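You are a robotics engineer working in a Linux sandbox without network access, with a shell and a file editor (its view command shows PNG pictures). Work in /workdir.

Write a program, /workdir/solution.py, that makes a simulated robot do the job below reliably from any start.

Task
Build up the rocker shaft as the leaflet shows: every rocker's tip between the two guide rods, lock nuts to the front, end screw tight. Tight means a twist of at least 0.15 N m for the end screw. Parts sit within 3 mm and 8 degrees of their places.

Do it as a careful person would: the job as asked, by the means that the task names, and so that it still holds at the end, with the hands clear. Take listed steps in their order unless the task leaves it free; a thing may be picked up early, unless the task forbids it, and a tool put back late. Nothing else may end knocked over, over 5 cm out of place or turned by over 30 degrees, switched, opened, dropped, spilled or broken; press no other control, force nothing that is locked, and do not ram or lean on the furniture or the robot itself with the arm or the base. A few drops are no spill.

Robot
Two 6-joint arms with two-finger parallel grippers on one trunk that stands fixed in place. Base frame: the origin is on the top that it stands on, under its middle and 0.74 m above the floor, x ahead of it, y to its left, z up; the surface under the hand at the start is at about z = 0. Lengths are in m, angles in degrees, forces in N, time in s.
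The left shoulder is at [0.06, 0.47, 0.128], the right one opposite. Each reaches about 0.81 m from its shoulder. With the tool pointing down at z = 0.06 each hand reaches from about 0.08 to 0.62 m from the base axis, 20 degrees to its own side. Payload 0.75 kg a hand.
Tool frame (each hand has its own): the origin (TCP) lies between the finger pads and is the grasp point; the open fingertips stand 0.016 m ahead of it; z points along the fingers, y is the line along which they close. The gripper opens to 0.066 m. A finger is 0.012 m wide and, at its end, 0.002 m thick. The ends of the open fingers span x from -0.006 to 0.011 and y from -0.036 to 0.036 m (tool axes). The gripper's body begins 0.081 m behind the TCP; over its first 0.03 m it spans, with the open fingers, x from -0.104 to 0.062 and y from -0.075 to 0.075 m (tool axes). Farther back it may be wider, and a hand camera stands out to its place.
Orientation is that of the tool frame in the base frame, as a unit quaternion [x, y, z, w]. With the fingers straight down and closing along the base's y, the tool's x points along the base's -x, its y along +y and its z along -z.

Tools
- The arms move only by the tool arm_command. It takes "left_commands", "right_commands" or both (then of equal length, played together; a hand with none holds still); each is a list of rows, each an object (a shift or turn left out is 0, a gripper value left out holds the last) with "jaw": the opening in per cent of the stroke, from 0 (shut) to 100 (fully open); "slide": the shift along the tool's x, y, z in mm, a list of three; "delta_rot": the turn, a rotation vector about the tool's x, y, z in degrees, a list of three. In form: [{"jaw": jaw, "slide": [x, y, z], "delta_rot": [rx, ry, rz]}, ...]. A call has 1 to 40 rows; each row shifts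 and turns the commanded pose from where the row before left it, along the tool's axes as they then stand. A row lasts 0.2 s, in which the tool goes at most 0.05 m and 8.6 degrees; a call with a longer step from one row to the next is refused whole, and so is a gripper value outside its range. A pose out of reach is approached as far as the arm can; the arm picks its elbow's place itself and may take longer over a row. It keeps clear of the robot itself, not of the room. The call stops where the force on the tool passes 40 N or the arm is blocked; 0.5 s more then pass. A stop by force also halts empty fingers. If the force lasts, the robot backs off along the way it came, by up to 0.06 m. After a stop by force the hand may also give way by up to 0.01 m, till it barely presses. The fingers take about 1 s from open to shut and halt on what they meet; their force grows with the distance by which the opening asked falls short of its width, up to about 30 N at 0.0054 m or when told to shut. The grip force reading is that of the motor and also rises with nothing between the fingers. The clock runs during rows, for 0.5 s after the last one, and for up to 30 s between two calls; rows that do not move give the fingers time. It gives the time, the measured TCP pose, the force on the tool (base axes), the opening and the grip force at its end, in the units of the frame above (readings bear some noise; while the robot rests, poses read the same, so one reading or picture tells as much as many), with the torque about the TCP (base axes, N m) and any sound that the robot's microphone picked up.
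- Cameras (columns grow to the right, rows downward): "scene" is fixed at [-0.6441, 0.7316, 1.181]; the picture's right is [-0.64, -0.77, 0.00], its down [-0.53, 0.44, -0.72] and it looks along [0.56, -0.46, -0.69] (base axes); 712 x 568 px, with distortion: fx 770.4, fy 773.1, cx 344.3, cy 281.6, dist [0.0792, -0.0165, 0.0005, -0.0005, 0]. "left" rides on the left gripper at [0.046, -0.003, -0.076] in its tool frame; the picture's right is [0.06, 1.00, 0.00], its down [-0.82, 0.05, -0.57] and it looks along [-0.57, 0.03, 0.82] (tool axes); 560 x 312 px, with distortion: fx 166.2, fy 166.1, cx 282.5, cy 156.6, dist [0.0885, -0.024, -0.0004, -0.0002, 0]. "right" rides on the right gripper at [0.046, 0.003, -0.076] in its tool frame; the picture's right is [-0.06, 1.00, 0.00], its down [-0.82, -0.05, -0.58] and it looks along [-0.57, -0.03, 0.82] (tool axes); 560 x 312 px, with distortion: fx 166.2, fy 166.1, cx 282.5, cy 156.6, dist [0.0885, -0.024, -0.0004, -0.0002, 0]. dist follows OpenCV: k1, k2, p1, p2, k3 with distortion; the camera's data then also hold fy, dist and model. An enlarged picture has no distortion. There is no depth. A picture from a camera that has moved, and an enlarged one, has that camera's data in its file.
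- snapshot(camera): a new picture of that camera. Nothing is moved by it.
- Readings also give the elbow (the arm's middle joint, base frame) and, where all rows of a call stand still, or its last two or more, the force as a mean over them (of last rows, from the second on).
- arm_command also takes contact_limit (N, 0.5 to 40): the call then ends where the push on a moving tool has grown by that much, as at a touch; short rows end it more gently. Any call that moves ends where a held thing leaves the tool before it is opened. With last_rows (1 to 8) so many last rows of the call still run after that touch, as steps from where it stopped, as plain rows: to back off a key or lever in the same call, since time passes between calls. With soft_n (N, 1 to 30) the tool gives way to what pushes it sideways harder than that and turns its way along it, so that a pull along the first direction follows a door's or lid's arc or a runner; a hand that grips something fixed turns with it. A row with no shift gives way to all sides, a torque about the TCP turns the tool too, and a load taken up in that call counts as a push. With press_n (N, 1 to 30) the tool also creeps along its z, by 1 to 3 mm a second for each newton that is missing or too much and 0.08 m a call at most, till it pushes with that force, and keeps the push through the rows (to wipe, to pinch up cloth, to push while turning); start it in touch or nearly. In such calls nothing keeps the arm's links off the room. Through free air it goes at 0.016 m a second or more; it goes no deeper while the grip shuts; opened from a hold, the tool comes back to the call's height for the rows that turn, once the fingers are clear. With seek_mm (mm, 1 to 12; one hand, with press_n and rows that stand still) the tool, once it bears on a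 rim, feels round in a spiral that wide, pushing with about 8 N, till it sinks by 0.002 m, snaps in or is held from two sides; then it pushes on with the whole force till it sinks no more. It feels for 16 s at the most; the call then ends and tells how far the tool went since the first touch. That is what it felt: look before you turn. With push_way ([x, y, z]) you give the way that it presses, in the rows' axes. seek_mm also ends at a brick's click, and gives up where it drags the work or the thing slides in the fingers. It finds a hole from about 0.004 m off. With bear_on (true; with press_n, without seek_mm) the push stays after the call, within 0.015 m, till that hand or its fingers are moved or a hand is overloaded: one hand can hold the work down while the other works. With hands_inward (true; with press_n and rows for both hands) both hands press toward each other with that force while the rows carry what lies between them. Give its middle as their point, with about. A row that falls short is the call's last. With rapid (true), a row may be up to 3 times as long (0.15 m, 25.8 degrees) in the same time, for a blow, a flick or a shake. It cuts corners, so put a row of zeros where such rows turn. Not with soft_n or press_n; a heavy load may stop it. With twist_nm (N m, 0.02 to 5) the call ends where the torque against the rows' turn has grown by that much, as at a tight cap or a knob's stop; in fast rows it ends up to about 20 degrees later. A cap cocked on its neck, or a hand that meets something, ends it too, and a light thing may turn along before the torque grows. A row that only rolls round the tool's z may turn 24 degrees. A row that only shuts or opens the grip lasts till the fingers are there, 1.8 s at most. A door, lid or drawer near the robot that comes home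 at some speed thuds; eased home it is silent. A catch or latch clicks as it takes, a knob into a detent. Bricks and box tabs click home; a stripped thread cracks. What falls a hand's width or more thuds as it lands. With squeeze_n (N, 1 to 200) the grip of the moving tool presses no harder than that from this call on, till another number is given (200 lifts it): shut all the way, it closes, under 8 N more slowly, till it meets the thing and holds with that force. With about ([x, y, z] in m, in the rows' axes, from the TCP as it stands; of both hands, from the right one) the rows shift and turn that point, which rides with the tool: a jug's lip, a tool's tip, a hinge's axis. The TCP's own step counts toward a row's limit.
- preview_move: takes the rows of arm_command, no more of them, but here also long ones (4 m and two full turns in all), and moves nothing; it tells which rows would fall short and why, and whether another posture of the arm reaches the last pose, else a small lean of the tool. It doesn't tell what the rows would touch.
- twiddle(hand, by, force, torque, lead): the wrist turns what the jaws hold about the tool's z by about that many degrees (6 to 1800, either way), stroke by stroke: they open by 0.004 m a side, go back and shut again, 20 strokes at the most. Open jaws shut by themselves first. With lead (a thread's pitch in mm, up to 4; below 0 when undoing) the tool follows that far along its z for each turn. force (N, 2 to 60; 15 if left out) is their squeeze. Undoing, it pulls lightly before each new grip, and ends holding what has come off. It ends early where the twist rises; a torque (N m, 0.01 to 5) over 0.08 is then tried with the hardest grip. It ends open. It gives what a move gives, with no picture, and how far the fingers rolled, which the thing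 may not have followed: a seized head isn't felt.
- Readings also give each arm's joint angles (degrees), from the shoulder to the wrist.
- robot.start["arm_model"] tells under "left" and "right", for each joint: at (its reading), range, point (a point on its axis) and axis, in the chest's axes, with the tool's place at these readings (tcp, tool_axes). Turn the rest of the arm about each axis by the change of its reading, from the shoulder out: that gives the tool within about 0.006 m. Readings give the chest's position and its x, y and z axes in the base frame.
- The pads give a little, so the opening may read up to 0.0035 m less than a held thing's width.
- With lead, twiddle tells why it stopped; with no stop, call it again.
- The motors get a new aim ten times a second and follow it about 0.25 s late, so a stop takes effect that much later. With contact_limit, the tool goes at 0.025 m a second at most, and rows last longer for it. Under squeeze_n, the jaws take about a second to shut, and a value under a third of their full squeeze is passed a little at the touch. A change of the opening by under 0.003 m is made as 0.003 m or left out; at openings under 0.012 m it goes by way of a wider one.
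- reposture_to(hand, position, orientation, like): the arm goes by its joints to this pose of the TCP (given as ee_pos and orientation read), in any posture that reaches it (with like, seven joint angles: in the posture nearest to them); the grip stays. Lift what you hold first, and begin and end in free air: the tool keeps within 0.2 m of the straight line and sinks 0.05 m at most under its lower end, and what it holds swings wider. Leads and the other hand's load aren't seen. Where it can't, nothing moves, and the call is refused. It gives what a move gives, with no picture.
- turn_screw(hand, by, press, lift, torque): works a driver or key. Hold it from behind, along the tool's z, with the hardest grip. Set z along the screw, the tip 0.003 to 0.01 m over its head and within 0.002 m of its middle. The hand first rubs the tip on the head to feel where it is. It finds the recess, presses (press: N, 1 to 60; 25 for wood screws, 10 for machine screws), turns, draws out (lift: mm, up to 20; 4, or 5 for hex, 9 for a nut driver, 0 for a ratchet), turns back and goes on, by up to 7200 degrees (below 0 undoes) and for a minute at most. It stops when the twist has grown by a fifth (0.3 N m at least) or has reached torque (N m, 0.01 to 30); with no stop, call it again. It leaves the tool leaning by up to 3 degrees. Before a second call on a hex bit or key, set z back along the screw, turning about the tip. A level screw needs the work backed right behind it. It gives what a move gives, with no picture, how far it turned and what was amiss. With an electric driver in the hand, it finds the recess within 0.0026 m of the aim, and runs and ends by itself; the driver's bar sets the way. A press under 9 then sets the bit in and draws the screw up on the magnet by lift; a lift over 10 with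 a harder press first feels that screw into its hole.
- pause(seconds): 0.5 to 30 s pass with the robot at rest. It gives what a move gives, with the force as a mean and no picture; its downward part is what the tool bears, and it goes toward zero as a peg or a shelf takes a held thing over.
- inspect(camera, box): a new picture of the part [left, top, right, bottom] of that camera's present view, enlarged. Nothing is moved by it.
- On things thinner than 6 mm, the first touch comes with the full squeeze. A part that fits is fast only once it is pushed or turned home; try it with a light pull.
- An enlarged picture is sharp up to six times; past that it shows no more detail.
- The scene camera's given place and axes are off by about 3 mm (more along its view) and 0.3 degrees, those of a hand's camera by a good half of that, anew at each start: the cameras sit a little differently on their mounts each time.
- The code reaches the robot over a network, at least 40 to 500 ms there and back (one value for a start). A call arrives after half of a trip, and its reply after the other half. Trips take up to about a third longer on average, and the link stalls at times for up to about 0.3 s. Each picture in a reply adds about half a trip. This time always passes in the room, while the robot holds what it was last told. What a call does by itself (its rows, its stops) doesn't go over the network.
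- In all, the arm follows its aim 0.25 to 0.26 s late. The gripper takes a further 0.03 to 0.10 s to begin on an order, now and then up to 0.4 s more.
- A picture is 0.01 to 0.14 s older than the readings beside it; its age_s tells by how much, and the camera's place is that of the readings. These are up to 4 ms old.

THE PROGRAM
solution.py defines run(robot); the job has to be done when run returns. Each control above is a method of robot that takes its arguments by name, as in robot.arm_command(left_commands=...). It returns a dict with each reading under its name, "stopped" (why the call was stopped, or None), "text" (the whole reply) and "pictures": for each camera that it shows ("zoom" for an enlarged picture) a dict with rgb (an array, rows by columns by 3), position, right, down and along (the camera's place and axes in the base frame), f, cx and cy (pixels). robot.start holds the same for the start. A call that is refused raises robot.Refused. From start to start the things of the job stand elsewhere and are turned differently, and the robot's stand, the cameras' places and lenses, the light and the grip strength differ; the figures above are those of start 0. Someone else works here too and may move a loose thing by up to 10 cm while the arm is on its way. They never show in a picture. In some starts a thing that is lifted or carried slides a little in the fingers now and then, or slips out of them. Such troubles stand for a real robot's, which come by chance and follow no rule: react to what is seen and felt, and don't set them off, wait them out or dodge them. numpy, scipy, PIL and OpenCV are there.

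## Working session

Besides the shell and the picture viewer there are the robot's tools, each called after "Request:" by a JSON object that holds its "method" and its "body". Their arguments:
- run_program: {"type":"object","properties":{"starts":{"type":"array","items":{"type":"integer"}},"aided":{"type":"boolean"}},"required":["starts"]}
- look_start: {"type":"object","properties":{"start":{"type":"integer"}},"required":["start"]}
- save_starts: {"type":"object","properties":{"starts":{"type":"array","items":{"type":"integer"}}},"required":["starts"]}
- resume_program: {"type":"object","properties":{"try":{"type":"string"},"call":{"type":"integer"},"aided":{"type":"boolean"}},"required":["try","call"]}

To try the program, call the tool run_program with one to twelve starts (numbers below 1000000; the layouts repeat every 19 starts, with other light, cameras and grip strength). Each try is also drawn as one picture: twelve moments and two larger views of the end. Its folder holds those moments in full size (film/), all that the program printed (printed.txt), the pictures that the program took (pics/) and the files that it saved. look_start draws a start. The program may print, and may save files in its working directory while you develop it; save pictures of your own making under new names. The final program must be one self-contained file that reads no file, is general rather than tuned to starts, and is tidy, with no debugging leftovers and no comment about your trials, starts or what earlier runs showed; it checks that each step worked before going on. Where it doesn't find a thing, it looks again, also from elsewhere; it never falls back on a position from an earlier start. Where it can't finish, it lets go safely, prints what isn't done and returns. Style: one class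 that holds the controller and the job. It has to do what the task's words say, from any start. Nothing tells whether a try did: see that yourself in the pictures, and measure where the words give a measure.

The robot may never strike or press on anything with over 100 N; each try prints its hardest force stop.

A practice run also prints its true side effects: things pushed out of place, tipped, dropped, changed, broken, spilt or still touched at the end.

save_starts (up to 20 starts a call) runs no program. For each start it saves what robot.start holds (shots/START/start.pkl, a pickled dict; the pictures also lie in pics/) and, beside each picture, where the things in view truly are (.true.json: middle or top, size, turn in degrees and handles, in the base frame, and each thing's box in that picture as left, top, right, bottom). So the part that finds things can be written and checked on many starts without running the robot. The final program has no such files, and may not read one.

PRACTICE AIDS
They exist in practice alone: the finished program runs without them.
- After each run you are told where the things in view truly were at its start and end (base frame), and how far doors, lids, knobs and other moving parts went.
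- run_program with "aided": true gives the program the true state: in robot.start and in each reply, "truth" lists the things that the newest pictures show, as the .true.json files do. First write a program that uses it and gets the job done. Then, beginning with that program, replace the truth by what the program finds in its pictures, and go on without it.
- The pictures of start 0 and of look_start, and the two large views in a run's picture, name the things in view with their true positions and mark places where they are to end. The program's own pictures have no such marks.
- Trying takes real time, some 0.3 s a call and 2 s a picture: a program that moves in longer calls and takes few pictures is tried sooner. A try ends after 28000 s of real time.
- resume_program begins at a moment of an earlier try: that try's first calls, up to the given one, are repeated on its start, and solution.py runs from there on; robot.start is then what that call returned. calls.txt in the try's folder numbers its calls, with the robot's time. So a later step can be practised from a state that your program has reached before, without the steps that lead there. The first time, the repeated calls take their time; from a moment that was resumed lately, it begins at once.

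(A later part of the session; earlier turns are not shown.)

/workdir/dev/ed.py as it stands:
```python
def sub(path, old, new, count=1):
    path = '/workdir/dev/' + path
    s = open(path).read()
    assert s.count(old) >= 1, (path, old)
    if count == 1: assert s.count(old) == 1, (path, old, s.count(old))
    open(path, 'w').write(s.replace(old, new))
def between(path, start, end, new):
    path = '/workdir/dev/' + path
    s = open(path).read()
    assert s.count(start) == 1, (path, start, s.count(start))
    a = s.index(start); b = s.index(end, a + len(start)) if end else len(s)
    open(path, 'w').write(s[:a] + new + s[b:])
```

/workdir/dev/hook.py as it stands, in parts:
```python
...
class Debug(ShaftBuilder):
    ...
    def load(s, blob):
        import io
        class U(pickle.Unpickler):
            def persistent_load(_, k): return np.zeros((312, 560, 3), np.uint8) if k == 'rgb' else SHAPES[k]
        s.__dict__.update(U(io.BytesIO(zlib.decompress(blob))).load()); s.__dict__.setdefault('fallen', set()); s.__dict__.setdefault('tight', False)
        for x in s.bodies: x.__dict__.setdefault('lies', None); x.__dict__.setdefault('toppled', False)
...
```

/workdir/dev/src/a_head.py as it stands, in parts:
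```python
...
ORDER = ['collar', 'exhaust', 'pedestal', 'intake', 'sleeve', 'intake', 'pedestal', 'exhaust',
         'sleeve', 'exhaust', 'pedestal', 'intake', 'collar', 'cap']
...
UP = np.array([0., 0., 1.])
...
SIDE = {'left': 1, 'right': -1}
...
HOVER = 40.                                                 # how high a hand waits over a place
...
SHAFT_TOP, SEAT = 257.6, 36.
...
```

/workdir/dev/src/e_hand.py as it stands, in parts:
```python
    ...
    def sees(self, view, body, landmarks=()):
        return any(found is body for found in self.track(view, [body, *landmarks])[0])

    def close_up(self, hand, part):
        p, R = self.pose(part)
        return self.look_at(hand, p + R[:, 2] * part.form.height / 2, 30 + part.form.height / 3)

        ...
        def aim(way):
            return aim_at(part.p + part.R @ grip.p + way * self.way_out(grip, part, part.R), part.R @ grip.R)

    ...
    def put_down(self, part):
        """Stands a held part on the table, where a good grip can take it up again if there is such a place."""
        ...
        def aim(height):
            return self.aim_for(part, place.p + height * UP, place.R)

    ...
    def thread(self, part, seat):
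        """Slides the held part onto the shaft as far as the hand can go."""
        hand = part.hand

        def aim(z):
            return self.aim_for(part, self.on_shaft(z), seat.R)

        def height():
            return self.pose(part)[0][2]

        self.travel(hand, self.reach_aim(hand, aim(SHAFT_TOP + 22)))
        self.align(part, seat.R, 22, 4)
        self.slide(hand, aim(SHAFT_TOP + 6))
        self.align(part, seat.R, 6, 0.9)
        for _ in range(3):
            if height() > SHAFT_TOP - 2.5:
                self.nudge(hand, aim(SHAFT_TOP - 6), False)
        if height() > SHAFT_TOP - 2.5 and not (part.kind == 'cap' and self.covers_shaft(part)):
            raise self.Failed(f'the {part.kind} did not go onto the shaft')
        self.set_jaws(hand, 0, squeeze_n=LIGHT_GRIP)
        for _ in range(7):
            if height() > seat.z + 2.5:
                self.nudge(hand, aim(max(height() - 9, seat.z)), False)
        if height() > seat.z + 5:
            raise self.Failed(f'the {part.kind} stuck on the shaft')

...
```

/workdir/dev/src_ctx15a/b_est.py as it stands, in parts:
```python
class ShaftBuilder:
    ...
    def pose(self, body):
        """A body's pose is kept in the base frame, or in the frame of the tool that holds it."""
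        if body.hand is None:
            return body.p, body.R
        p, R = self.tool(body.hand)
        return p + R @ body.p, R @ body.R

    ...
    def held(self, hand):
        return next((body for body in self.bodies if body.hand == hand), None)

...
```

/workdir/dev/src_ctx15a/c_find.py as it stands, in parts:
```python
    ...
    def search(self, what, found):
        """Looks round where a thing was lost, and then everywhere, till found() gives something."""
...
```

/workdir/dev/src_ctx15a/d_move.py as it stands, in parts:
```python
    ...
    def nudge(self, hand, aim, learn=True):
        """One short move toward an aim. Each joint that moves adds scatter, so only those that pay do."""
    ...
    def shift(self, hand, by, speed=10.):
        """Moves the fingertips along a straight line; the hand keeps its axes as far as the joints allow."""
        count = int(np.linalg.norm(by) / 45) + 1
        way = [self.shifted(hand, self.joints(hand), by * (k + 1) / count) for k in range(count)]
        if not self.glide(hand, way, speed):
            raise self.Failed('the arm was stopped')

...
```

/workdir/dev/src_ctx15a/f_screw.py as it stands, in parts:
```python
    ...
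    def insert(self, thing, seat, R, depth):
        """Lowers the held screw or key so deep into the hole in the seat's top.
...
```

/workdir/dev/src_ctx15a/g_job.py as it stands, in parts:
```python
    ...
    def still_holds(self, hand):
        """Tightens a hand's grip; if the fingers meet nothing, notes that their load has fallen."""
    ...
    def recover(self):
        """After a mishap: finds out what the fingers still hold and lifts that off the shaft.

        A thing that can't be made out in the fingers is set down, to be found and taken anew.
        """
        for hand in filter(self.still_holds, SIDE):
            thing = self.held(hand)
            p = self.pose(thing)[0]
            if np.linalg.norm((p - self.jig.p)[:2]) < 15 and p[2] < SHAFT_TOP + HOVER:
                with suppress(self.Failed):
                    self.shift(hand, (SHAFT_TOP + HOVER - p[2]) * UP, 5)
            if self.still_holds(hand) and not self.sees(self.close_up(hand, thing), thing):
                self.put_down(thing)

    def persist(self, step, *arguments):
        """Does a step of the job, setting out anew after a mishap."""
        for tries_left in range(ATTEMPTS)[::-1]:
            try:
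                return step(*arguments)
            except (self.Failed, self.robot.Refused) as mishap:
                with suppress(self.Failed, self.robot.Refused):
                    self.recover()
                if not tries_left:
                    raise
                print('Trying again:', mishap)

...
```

View /workdir/v/b.png

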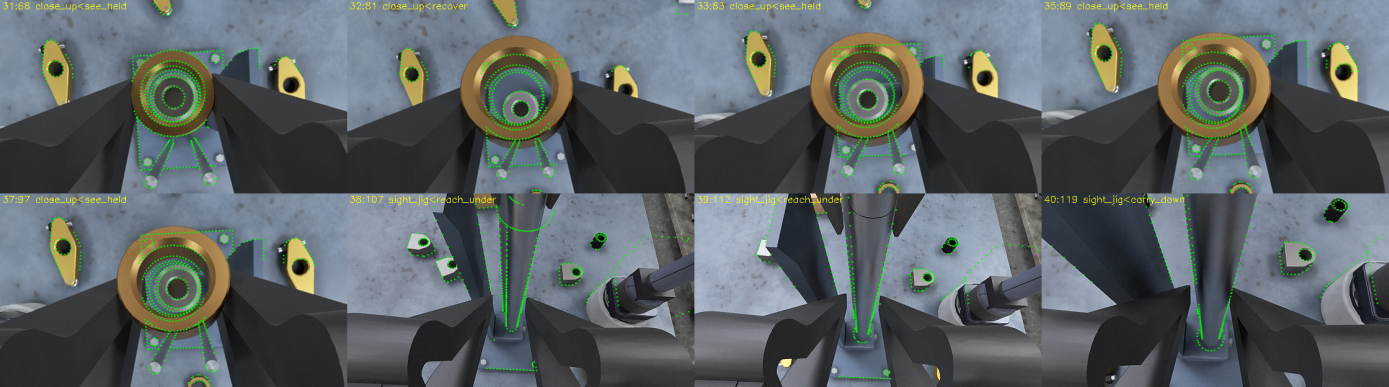

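View /workdir/v/a.png

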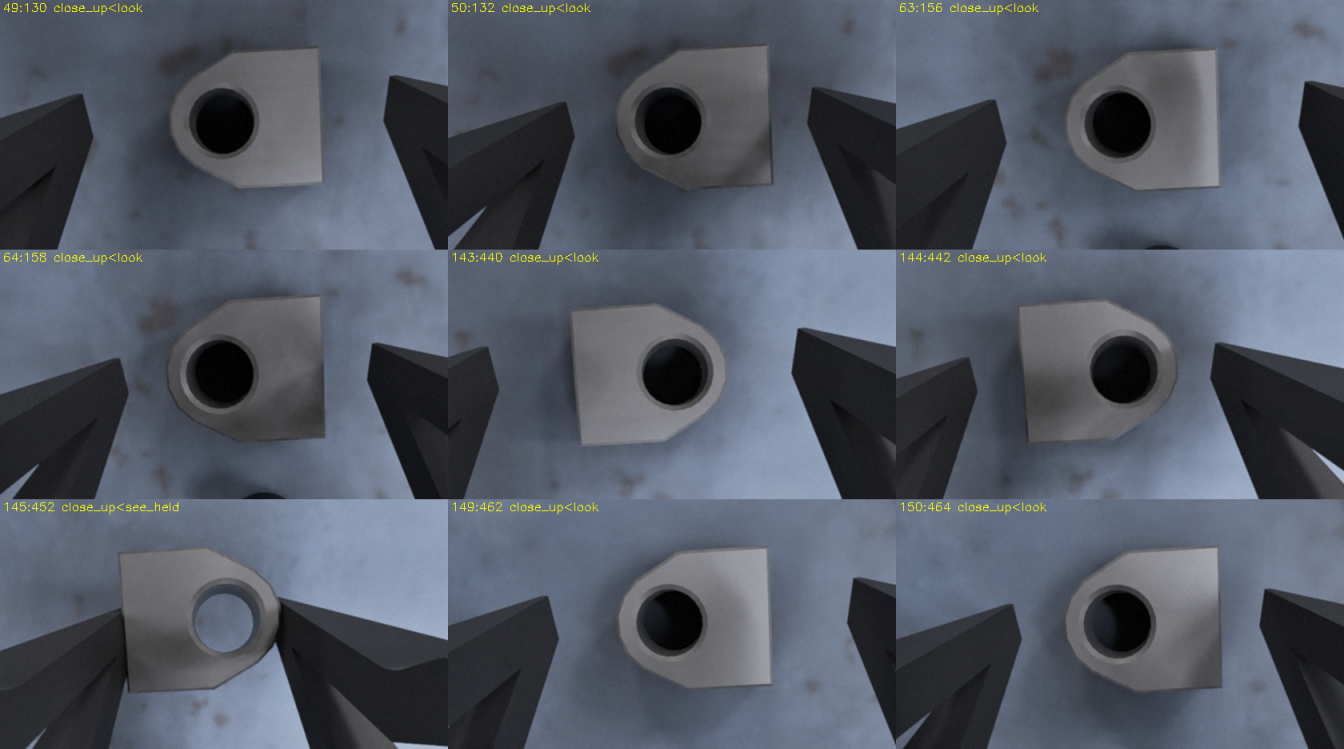

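```bash
cd /workdir; cat > /tmp/s.py <<'E'
import re, glob, numpy as np
tot = 0; stall = []
for f in sorted(glob.glob('/workdir/runs/04[2-7]_start*/printed.txt') + glob.glob('/workdir/runs/053_start*/printed.txt')):
    seq = None; kind = None; on = False
    for l in open(f):
        m = re.search(r'MARK mount (\d+)', l)
        if m: kind = int(m[1]); on = True
        if 'MARK set_screw' in l: on = False
        if not on: continue
        m = re.search(r'nudge z ([\d.]+) err \[([^\]]*)\].*w=([\d.]+)', l)
        if m:
            e = list(map(float, m[2].split())); z = float(m[1]) - e[2]
            if seq is None: seq = []
            seq.append((float(m[1]), z, float(m[3]), np.hypot(e[0], e[1])))
        elif seq and not re.search(r'jaws 0 ', l):
            tot += 1
            light = [s for s in seq if s[0] < 251]
            prev = [s for s in seq if s[0] >= 251][-1:] 
            zs = [s[1] for s in prev + light]
            st = [a - b < 2.5 and a - s[0] > 6 for a, b, s in zip(zs, zs[1:], light)]
            if any(st): stall.append((f.split('/')[3], kind, ' '.join('%.0f' % z for z in zs), 'w %.1f>%.1f' % (seq[0][2], seq[-1][2]), l.strip()[14:60] if 'MISHAP' in l or 'stopped' in l else ''))
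            seq = None
print(tot, len(stall))
for s in stall: print(*s)
E
python3 /tmp/s.py; grep -B14 -A6 "MISHAP the intake is not on" runs/053_start317/printed.txt | cut -c1-170
```

```text
523 9
042_start113 12 255 247 245 239 233 229 229 228 w 30.8>31.5 
042_start115 7 254 249 247 240 236 w 42.0>42.3 
042_start117 13 251 249 247 240 w 26.7>27.3 
042_start121 11 253 246 241 236 234 228 w 47.9>48.3 
047_start126 3 255 250 244 240 240 239 238 232 w 42.2>42.6 
047_start134 7 255 244 244 241 240 234 w 42.0>42.7 
053_start307 1 255 250 250 250 244 238 w 26.2>26.7 d] stopped in row 4 (right hand): the held thi
053_start312 10 252 250 240 233 229 225 w 30.4>31.0 
053_start320 2 253 252 239 232 229 223 w 30.4>30.9 
[185 t=312 v67]  nudge z 243.6 err [ 0.1   0.36 -2.6  -0.25 -0.09  0.45] F=[4.4, 10.8, 5.8] T=[-0.18, -0.08, 0.07] w=31.4 g=5.3
[186 t=313 v67]  nudge z 237.2 err [-0.02 -0.12  0.5  -0.36  0.34  0.3 ] F=[4.3, 11.3, 3.7] T=[-0.19, -0.02, -0.04] w=31.4 g=5.5
[187 t=314 v67]  nudge z 227.7 err [-0.02  0.19 -0.44  0.53  0.42  0.1 ] F=[0.9, 0.8, 3.7] T=[-0.08, -0.02, -0.06] w=31.4 g=5.6
[188 t=316 v67]  nudge z 224.0 err [ 0.09 -0.15  0.01  0.4  -0.01 -0.32] F=[-1.0, 1.1, 4.8] T=[-0.24, 0.0, -0.04] w=31.4 g=5.3
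[188 t=316 v67] LIFT namespace(hand='left', side=np.float64(-1.0), under=-31, opening=4, skew=-8, leans=(50, 56), bottom=100.0)
[189 t=320 v67]  jaws 4 F=[1.1, -1.7, 2.1] T=[0.14, 0.07, 0.04] w=3.8 g=0.0
[193 t=327 v68]  slide [146.54  56.75 199.79] err [-0.53 -0.56 -0.18 -0.11 -0.35 -0.55] F=[-1.7, 7.4, -2.2] T=[0.04, -0.06, -0.14] w=3.8 g=0.1
[195 t=329 v69]  slide [144.57  42.89 199.79] err [-0.24 -0.06 -0.82 -0.24 -0.29  0.05] F=[-0.9, 8.0, -2.1] T=[-0.02, 0.02, -0.15] w=3.8 g=0.1
[196 t=330 v69]  jaws 40.4 F=[0.4, 3.5, 4.6] T=[-0.15, -0.01, 0.05] w=40.3 g=0.1
[201 t=339 v70]  slide [149.46  77.34 104.41] err [ 0.11  1.11 -0.12  0.26  0.36  0.34] F=[2.1, -9.1, -4.3] T=[-0.03, -0.11, 0.06] w=3.8 g=0.1
[201 t=339 v70] MARK check_seat 
[202 t=339 v71]  track intake ok p [141.98  -6.05  87.73] axis [ 0.   -0.04] yaw 85.6 agree 0.47   jig [141.96  -5.55]
[204 t=345 v71]  jaws 66.0 F=[-4.5, -8.8, -7.4] T=[0.12, -0.06, -0.05] w=66.0 g=0.1
[206 t=348 v72]  track intake ok p [142.01  -5.44  87.97] axis [0.04 0.01] yaw 84.8 agree 0.62   jig [141.96  -6.07]
[206 t=348 v72] MISHAP the intake is not on its seat ['check_seat']
Trying again: the intake is not on its seat
[207 t=348 v73]  track intake ok p [142.1   -5.96  86.92] axis [0.02 0.01] yaw 85.7 agree 0.54   jig [141.94  -6.44]
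[209 t=355 v73]  jaws 66.0 F=[-1.3, 2.3, -6.3] T=[-0.09, -0.06, -0.11] w=66.0 g=0.1
[212 t=360 v74]  track intake ok p [141.99  -6.4   79.55] axis [0.01 0.01] yaw 85.8 agree 0.76   jig [141.92  -6.55]
[212 t=360 v74] MARK mount 5
[212 t=360 v74] PICK sleeve [205.25 250.96] yaw 3 left cost 0.0 46 lean 30 head 120 [ 57.49  17.85 113.74  -3.68  76.18   2.25]
```

```bash
cd /workdir; cat > /tmp/s.py <<'E'
import re, glob, numpy as np, collections, pickle
d = collections.defaultdict(list); dw = collections.defaultdict(list)
for f in sorted(glob.glob('/workdir/runs/04[2-7]_start*/printed.txt') + glob.glob('/workdir/runs/053_start*/printed.txt')):
    w0 = None; fresh = False; mis = False
    for l in open(f):
        m = re.search(r'track (\w+) ok .*agree ([\d.]+) inhand', l)
        if m: d[m[1]].append(float(m[2]))
        m = re.search(r'PICK (\w+)', l)
        if m: kind = m[1]; w0 = None; mis = False
        if 'MISHAP' in l: mis = True
        if 'Trying again' in l: mis = False
        m = re.search(r'jaws 0 .*w=([\d.]+) g=([\d.]+)', l)
        if m and float(m[2]) > 12:
            if w0 is None: w0 = float(m[1])
            elif mis and float(m[1]) > 2: dw[kind].append(round(float(m[1]) - w0, 1))
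for k, v in d.items(): print(k, len(v), np.percentile(v, [0, 1, 3, 10, 50]).round(2), dw[k])
r = pickle.load(open('/workdir/runs/053_start317/rec.pkl', 'rb'))
for s in r['shots']:
    if 200 <= s['n'] <= 216: print(s['n'], [(t['name'][:6], t['centre'], t['yaw'], t['tilt']) for t in s['truth'] if 'intake' in t['name'] and t['centre'][2] > 0.03])
E
python3 /tmp/s.py; cd dev; python3 show.py 053_start317 4 0.7 post 70 71 72 73; grep -n "def agreement" -A14 src/b_est.py; grep -n "def track" -A52 src/b_est.py
```

```text
collar 294 [0.54 0.58 0.73 0.79 0.89] [-3.7, -3.7]
exhaust 501 [0.56 0.64 0.75 0.88 0.96] [0.0, 0.0, 0.0, 0.0, 0.0, 0.0, 0.0, 0.0]
pedestal 497 [0.3  0.59 0.79 0.85 0.92] [0.0, 0.0, 0.0, 0.0, -0.2, -0.2, 0.0, 0.0]
intake 446 [0.42 0.58 0.77 0.89 0.96] [-0.3, -0.3, -0.7, -0.7, 0.0, 0.0]
sleeve 268 [0.89 0.91 0.92 0.95 0.99] []
cap 135 [0.46 0.5  0.65 0.74 0.94] []
screw 139 [0.15 0.21 0.46 0.63 1.  ] []
key 420 [0.47 0.64 0.69 0.74 0.94] [-0.3, -0.3, 0.0, 0.0, 0.0, 0.0, 0.0, 0.0, 0.0, 0.0, 0.0, 0.0, 0.0, 0.0, 0.0, 0.0, 0.0, 0.0, 0.0, 0.0, 0.0, 0.0, 0.0, 0.0, 0.0, 0.0, 0.0, 0.0, 0.0, 0.0, 0.0, 0.0]
202 [('intake', [0.152, 0.001, 0.09], 85.0, 0)]
206 [('intake', [0.152, 0.001, 0.09], 85.0, 0)]
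207 [('intake', [0.152, 0.001, 0.09], 85.0, 0)]
212 [('intake', [0.152, 0.001, 0.09], 85.0, 0)]
215 [('intake', [0.152, 0.001, 0.09], 85.0, 0)]
216 [('intake', [0.152, 0.001, 0.09], 85.0, 0)]
344:    def agreement(self, view, body):
345-        """The share of a body's edges that are found where the model has them."""
346-        edges = self.edges(view, body)
347-        if len(edges.points) < 8:
348-            return 0.
349-        slack = 1 + 0.35 / edges.pixel
350-        offsets, weights = measure_edges(view.smooth, edges.pixels, edges.normals, 2 * slack)
351-        return np.mean((np.abs(offsets) < slack) & (weights > 0.2))
352-
```

View /workdir/v/a.png

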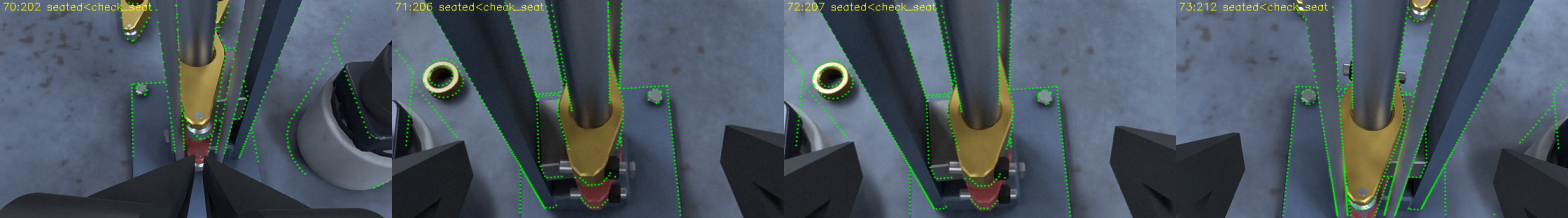

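```bash
cd /workdir/dev; cat > /tmp/p.py <<'E'
import sys; sys.path.insert(0, '/workdir/dev')
from ed import *
sub('src/e_hand.py', """        for _ in range(7):
            if height() > seat.z + 2.5:
                self.nudge(hand, aim(max(height() - 9, seat.z)), False)
""", """        heights = [np.inf, np.inf]
        while seat.z + 2.5 < height() < heights[-2] - 1.5:  # the fingers would slide past a part that has jammed
            heights.append(height())
            self.nudge(hand, aim(max(height() - 9, seat.z)), False)
""")
between('src/g_job.py', "        A thing that can't be made out", "    def persist", '''        A part that has slid far in the fingers, or can't be made out there, is set down to be taken anew.
        """
        slid = 'left the tool' in (self.reply.get('stopped') or '')
        for hand in filter(self.still_holds, SIDE):
            thing = self.held(hand)
            p = self.pose(thing)[0]
            if np.linalg.norm((p - self.jig.p)[:2]) < 15 and p[2] < SHAFT_TOP + HOVER:
                with suppress(self.Failed):
                    self.shift(hand, (SHAFT_TOP + HOVER - p[2]) * UP, 5)
            if self.still_holds(hand):
                if slid and thing.kind in ORDER or not self.sees(self.close_up(hand, thing), thing):
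                    self.fallen.add(thing.kind)
                    self.put_down(thing)

''')
E
python3 /tmp/p.py; awk 'length>120' src/*.py; grep -n "self.reply = \|self.reply\[" src/*.py | head -20; grep -n "fallen" src/*.py; for f in ../runs/053_start*/printed.txt; do awk '/MARK mount 14/{on=1} /MARK set_screw/{on=0} on&&/nudge z/{n=1} on&&n&&/track cap.*inhand/{print FILENAME, $0}' $f; done | cut -c1-200; grep -n "def track" -A45 src/*.py | cut -d- -f3- | head -70
```

```text
src/b_est.py:9:        self.reply = robot.start
src/b_est.py:38:        return (np.array(self.reply[hand + '_ee_pos']) * 1000,
src/b_est.py:39:                Rotation.from_quat(self.reply[hand + '_orientation']).as_matrix())
src/b_est.py:50:            read = np.delete(self.reply[hand + '_joint angles'], 2)
src/b_est.py:51:            self.reply[hand] = q if q is not None and np.abs(q - read).max() < 1 else read
src/b_est.py:52:        return self.reply[hand]
src/b_est.py:55:        return self.reply[hand + '_gripper_width'] * 1000
src/d_move.py:101:        self.reply = self.robot.reposture_to(hand=hand, position=(p / 1000).tolist(), like=np.insert(q, 2, 0).tolist(),
src/d_move.py:109:            self.reply = self.robot.arm_command(**{hand + '_commands': self.rows_for(hand, batch)})
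src/d_move.py:111:            if self.reply['stopped'] or 'out of reach' in self.reply['text']:
src/d_move.py:217:        self.reply = self.robot.arm_command(**{hand + '_commands': [{'jaw': 100 * opening / STROKE}]}, **options)
src/f_screw.py:251:        return -np.dot(self.reply[hand + '_torque'], self.read_pose(hand)[1][:, 2])
src/b_est.py:15:        self.fallen = set()
src/c_find.py:148:            elif best.body.kind not in self.fallen:
src/c_find.py:185:            for spot in self.patches(view, kind) if kind in self.fallen else ():
src/c_find.py:221:        in_use = self.the('key') or 'key' in self.fallen
src/c_find.py:234:            if not self.the(kind) and kind not in self.fallen:
src/c_find.py:373:                self.fallen.update(kind for kind in self.missing() if kind in ORDER)
src/e_hand.py:426:            self.fallen.add(part.kind)
src/f_screw.py:223:        """Measures the key where it stands in the screw; with nothing green there, it has fallen out."""
src/f_screw.py:236:            self.fallen.add('key')
src/f_screw.py:305:            self.fallen.add('key')
src/f_screw.py:310:        """The key; if it has fallen, it is first stood in the block again."""
src/g_job.py:14:        """Tightens a hand's grip; if the fingers meet nothing, notes that their load has fallen."""
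src/g_job.py:21:            self.fallen.add(thing.kind)
src/g_job.py:40:                    self.fallen.add(thing.kind)
../runs/053_start314/printed.txt [582 t=974 v186]  track cap ok p [200.21  57.8  255.65] axis [-0.05  0.28] yaw -132.3 agree 0.87 inhand [-1.18  0.75 19.48] jig [200.39  58.04]
src/c_find.py:3:    def track(self, view, bodies=None):
        """Finds known bodies again and corrects the model; gives those found and those gone."""
        camera_twists = self.twists(self.camera, view.hand)
        matched, gone = [], []
        for body in self.loose(*ORDER, 'block') + [self.jig] if bodies is None else bodies:
            edges = self.edges(view, body)
            if edges.share < (0.6 if bodies is None and not body.mounted else 0.02) or len(edges.points) < 15:
                continue
            if body.hand:
                self.allow_slip(body)
            motion = self.body_twists(body) - camera_twists
            shift = motion[:3] + np.cross(motion[3:].T, edges.points.mean(0)).T
            sigma = np.sqrt(np.linalg.eigvalsh(shift @ self.covariance @ shift.T)[-1])
            angles = (0,) if body.kind in ROUND + ('jig', 'key') else (0, -4, 4, -8, 8)
            score, pixels = self.match(view, edges, min(1.5 + 3 * sigma, 20) / edges.pixel, angles)
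            if not body.mounted and score < 0.8:
                shifted = self.match(view, edges, min(8 + 3 * sigma, 20) / edges.pixel, angles)
                if shifted[0] > max(score + 0.1, PLAIN_MATCH):
                    score, pixels = shifted
                    self.doubt(body, IN_HAND if body.hand else ON_TABLE)
            if score < PLAIN_MATCH:
                gone.append(body)
            else:
                matched.append((body, edges, pixels))
        found = [body for body, _, _ in matched]
        memory = self.remember()
        if found and self.fit(view, found, matched) > BELIEVABLE:
            leap = self.remember(), sum(self.agreement(view, body) for body in found)
            self.go_back_to(memory)                         # the match may have jumped along a straight edge
            self.fit(view, found)
            if leap[1] > sum(self.agreement(view, body) + 0.1 for body in found):
                self.go_back_to(leap[0])
        return found, gone

    def table_in(self, view, step):
        """A grid of points at about the height of the parts' tops, over as much of the table as a picture shows."""
        corners = self.on_level(view, view.size * [[0, 0], [1, 0], [0, 1], [1, 1]], 14)[:, :2]
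        low = np.maximum(corners.min(0), TABLE[0])
        high = np.maximum(np.minimum(corners.max(0), TABLE[1]), low + 20)
        return np.dstack(np.meshgrid(np.arange(low[0], high[0], step), np.arange(low[1], high[1], step), 14.))

    def round_spots(self, view):
        """Pixels with a rim or a ring of a part's size round them, on the table."""
        grid = self.table_in(view, 1)
        pixels = self.project(view, grid)
        field = edge_field(sample(view.smooth, pixels), 1)
```

```bash
cd /workdir/dev; cat res.py; python3 - <<'E'
import pickle
r = pickle.load(open('/workdir/runs/053_start307/rec.pkl','rb'))
print(sorted(r['states'])[:6], [(s['n'], s['where']) for s in r['shots'] if 55 < s['n'] < 85])
for n, name, kw, rep in r['calls']:
    if 68 <= n <= 77: print(n, name, rep['time_s'] if 'time_s' in rep else None, rep.get('stopped'))
E
```

```text
# res.py RUN CALL [RUN CALL ...] -> /workdir/dev/resume.txt (the state is chosen by the robot's time)
from off import *
out={}
for run,n in zip(sys.argv[1::2],map(int,sys.argv[2::2])):
    r=Rec(run)
    blob=r.states[n] if n in r.states else next(r.blob(k) for k,s in enumerate(r.shots) if s['n']==n)
    out[r.at(blob).reply['time_s']]=(n,base64.b85encode(blob).decode()); print(run,n,r.at(blob).reply['time_s'])
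open('/workdir/dev/resume.txt','w').write('\n\nRESUME = %r\n'%out)
[0, 41, 123, 234, 237] [(57, 'close_up<see_held'), (61, 'close_up<see_held'), (65, 'close_up<see_held'), (68, 'close_up<see_held'), (81, 'close_up<recover'), (83, 'close_up<see_held')]
68 inspect None None
69 arm_command 114.4 None
70 arm_command 115.7 None
71 arm_command 117.2 None
72 arm_command 118.5 None
73 arm_command 120.0 None
74 arm_command 121.4 None
75 arm_command 122.8 None
76 arm_command 124.3 stopped in row 4 (right hand): the held thing left the tool; the commanded pose is now the measured one
77 arm_command 125.2 None
```

```bash
cd /workdir; ls dev; wc -l dev/src/*.py; diff -r dev/src_ctx15a dev/src
```

```text
ba1.py
cal1.pkl
cal1.py
cal2.pkl
cal2.py
cal3.py
cal3left.pkl
cal3right.pkl
cal4.py
cals.pkl
drift.py
e1.py
e10.py
e11.py
e12.py
e13.py
e14.py
e15.py
e16.py
e17.py
e18.py
e19.py
e2.py
e3.py
e4.py
e5.py
e6.py
e7.py
e8.py
e9.py
ed.py
ef.py
g1.py
g2.py
g3.py
g4.py
g5.py
g6.py
g7.py
geo.py
hook.py
jigs.json
kb.py
keyerr.py
keyeval.py
keyset.pkl
keyset.py
keysum.py
lead.py
leaf.py
lib.py
mk.sh
mock.py
mont.py
off.py
p1.py
p11.py
plot.py
raw.py
res.py
resume.txt
show.py
skew.py
slips.py
solution_052.py
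src
src_ctx10a
src_ctx11a
src_ctx11b
src_ctx12a
src_ctx13a
src_ctx14a
src_ctx15a
src_ctx4
src_ctx6
src_ctx7
src_ctx8
sum.sh
t1.py
t10.py
t11.py
t12.py
t13.py
t14.py
t15.py
t16.py
t17.py
t18.py
t19.py
t2.out
t2.py
t20.py
t21.py
t22.py
t23.py
t24.py
t25.py
t25a.out
t25b.out
t26.py
t27.py
t28.py
t29.py
t3.py
t30.py
t31.py
t32.py
t33.py
t34.py
t35.py
t36.py
t37.py
t38.py
t39.py
t4.py
t40.py
t41.py
t42.py
t43.py
t44.py
t5.py
t6.py
t7.py
t8.py
t9.py
t_back.py
t_hook.py
t_keyv.py
t_keyw.py
tr.py
truth.json
   435 dev/src/a_head.py
   352 dev/src/b_est.py
   374 dev/src/c_find.py
   229 dev/src/d_move.py
   594 dev/src/e_hand.py
   313 dev/src/f_screw.py
    83 dev/src/g_job.py
  2380 total
diff -r dev/src_ctx15a/a_head.py dev/src/a_head.py
63c63
< ATTEMPTS = 7
---
> ATTEMPTS = 10
diff -r dev/src_ctx15a/e_hand.py dev/src/e_hand.py
441a442,447
>     def covers_shaft(self, cap):
>         """Looks whether the held cap is centred on the shaft; it sinks too little for its height alone to tell."""
>         self.see_held(cap, [self.jig])
>         p = self.pose(cap)[0]
>         return np.linalg.norm((p - self.jig.p)[:2]) < 1.2 and p[2] < SHAFT_TOP - 0.8
> 
459c465
<         if height() > SHAFT_TOP - 2.5:
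---
>         if height() > SHAFT_TOP - 2.5 and not (part.kind == 'cap' and self.covers_shaft(part)):
462,464c468,471
<         for _ in range(7):
<             if height() > seat.z + 2.5:
<                 self.nudge(hand, aim(max(height() - 9, seat.z)), False)
---
>         heights = [np.inf, np.inf]
>         while seat.z + 2.5 < height() < heights[-2] - 1.5:  # the fingers would slide past a part that has jammed
>             heights.append(height())
>             self.nudge(hand, aim(max(height() - 9, seat.z)), False)
diff -r dev/src_ctx15a/g_job.py dev/src/g_job.py
29c29
<         A thing that can't be made out in the fingers is set down, to be found and taken anew.
---
>         A part that has slid far in the fingers, or can't be made out there, is set down to be taken anew.
30a31
>         slid = 'left the tool' in (self.reply.get('stopped') or '')
37,38c38,41
<             if self.still_holds(hand) and not self.sees(self.close_up(hand, thing), thing):
<                 self.put_down(thing)
---
>             if self.still_holds(hand):
>                 if slid and thing.kind in ORDER or not self.sees(self.close_up(hand, thing), thing):
>                     self.fallen.add(thing.kind)
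>                     self.put_down(thing)
```

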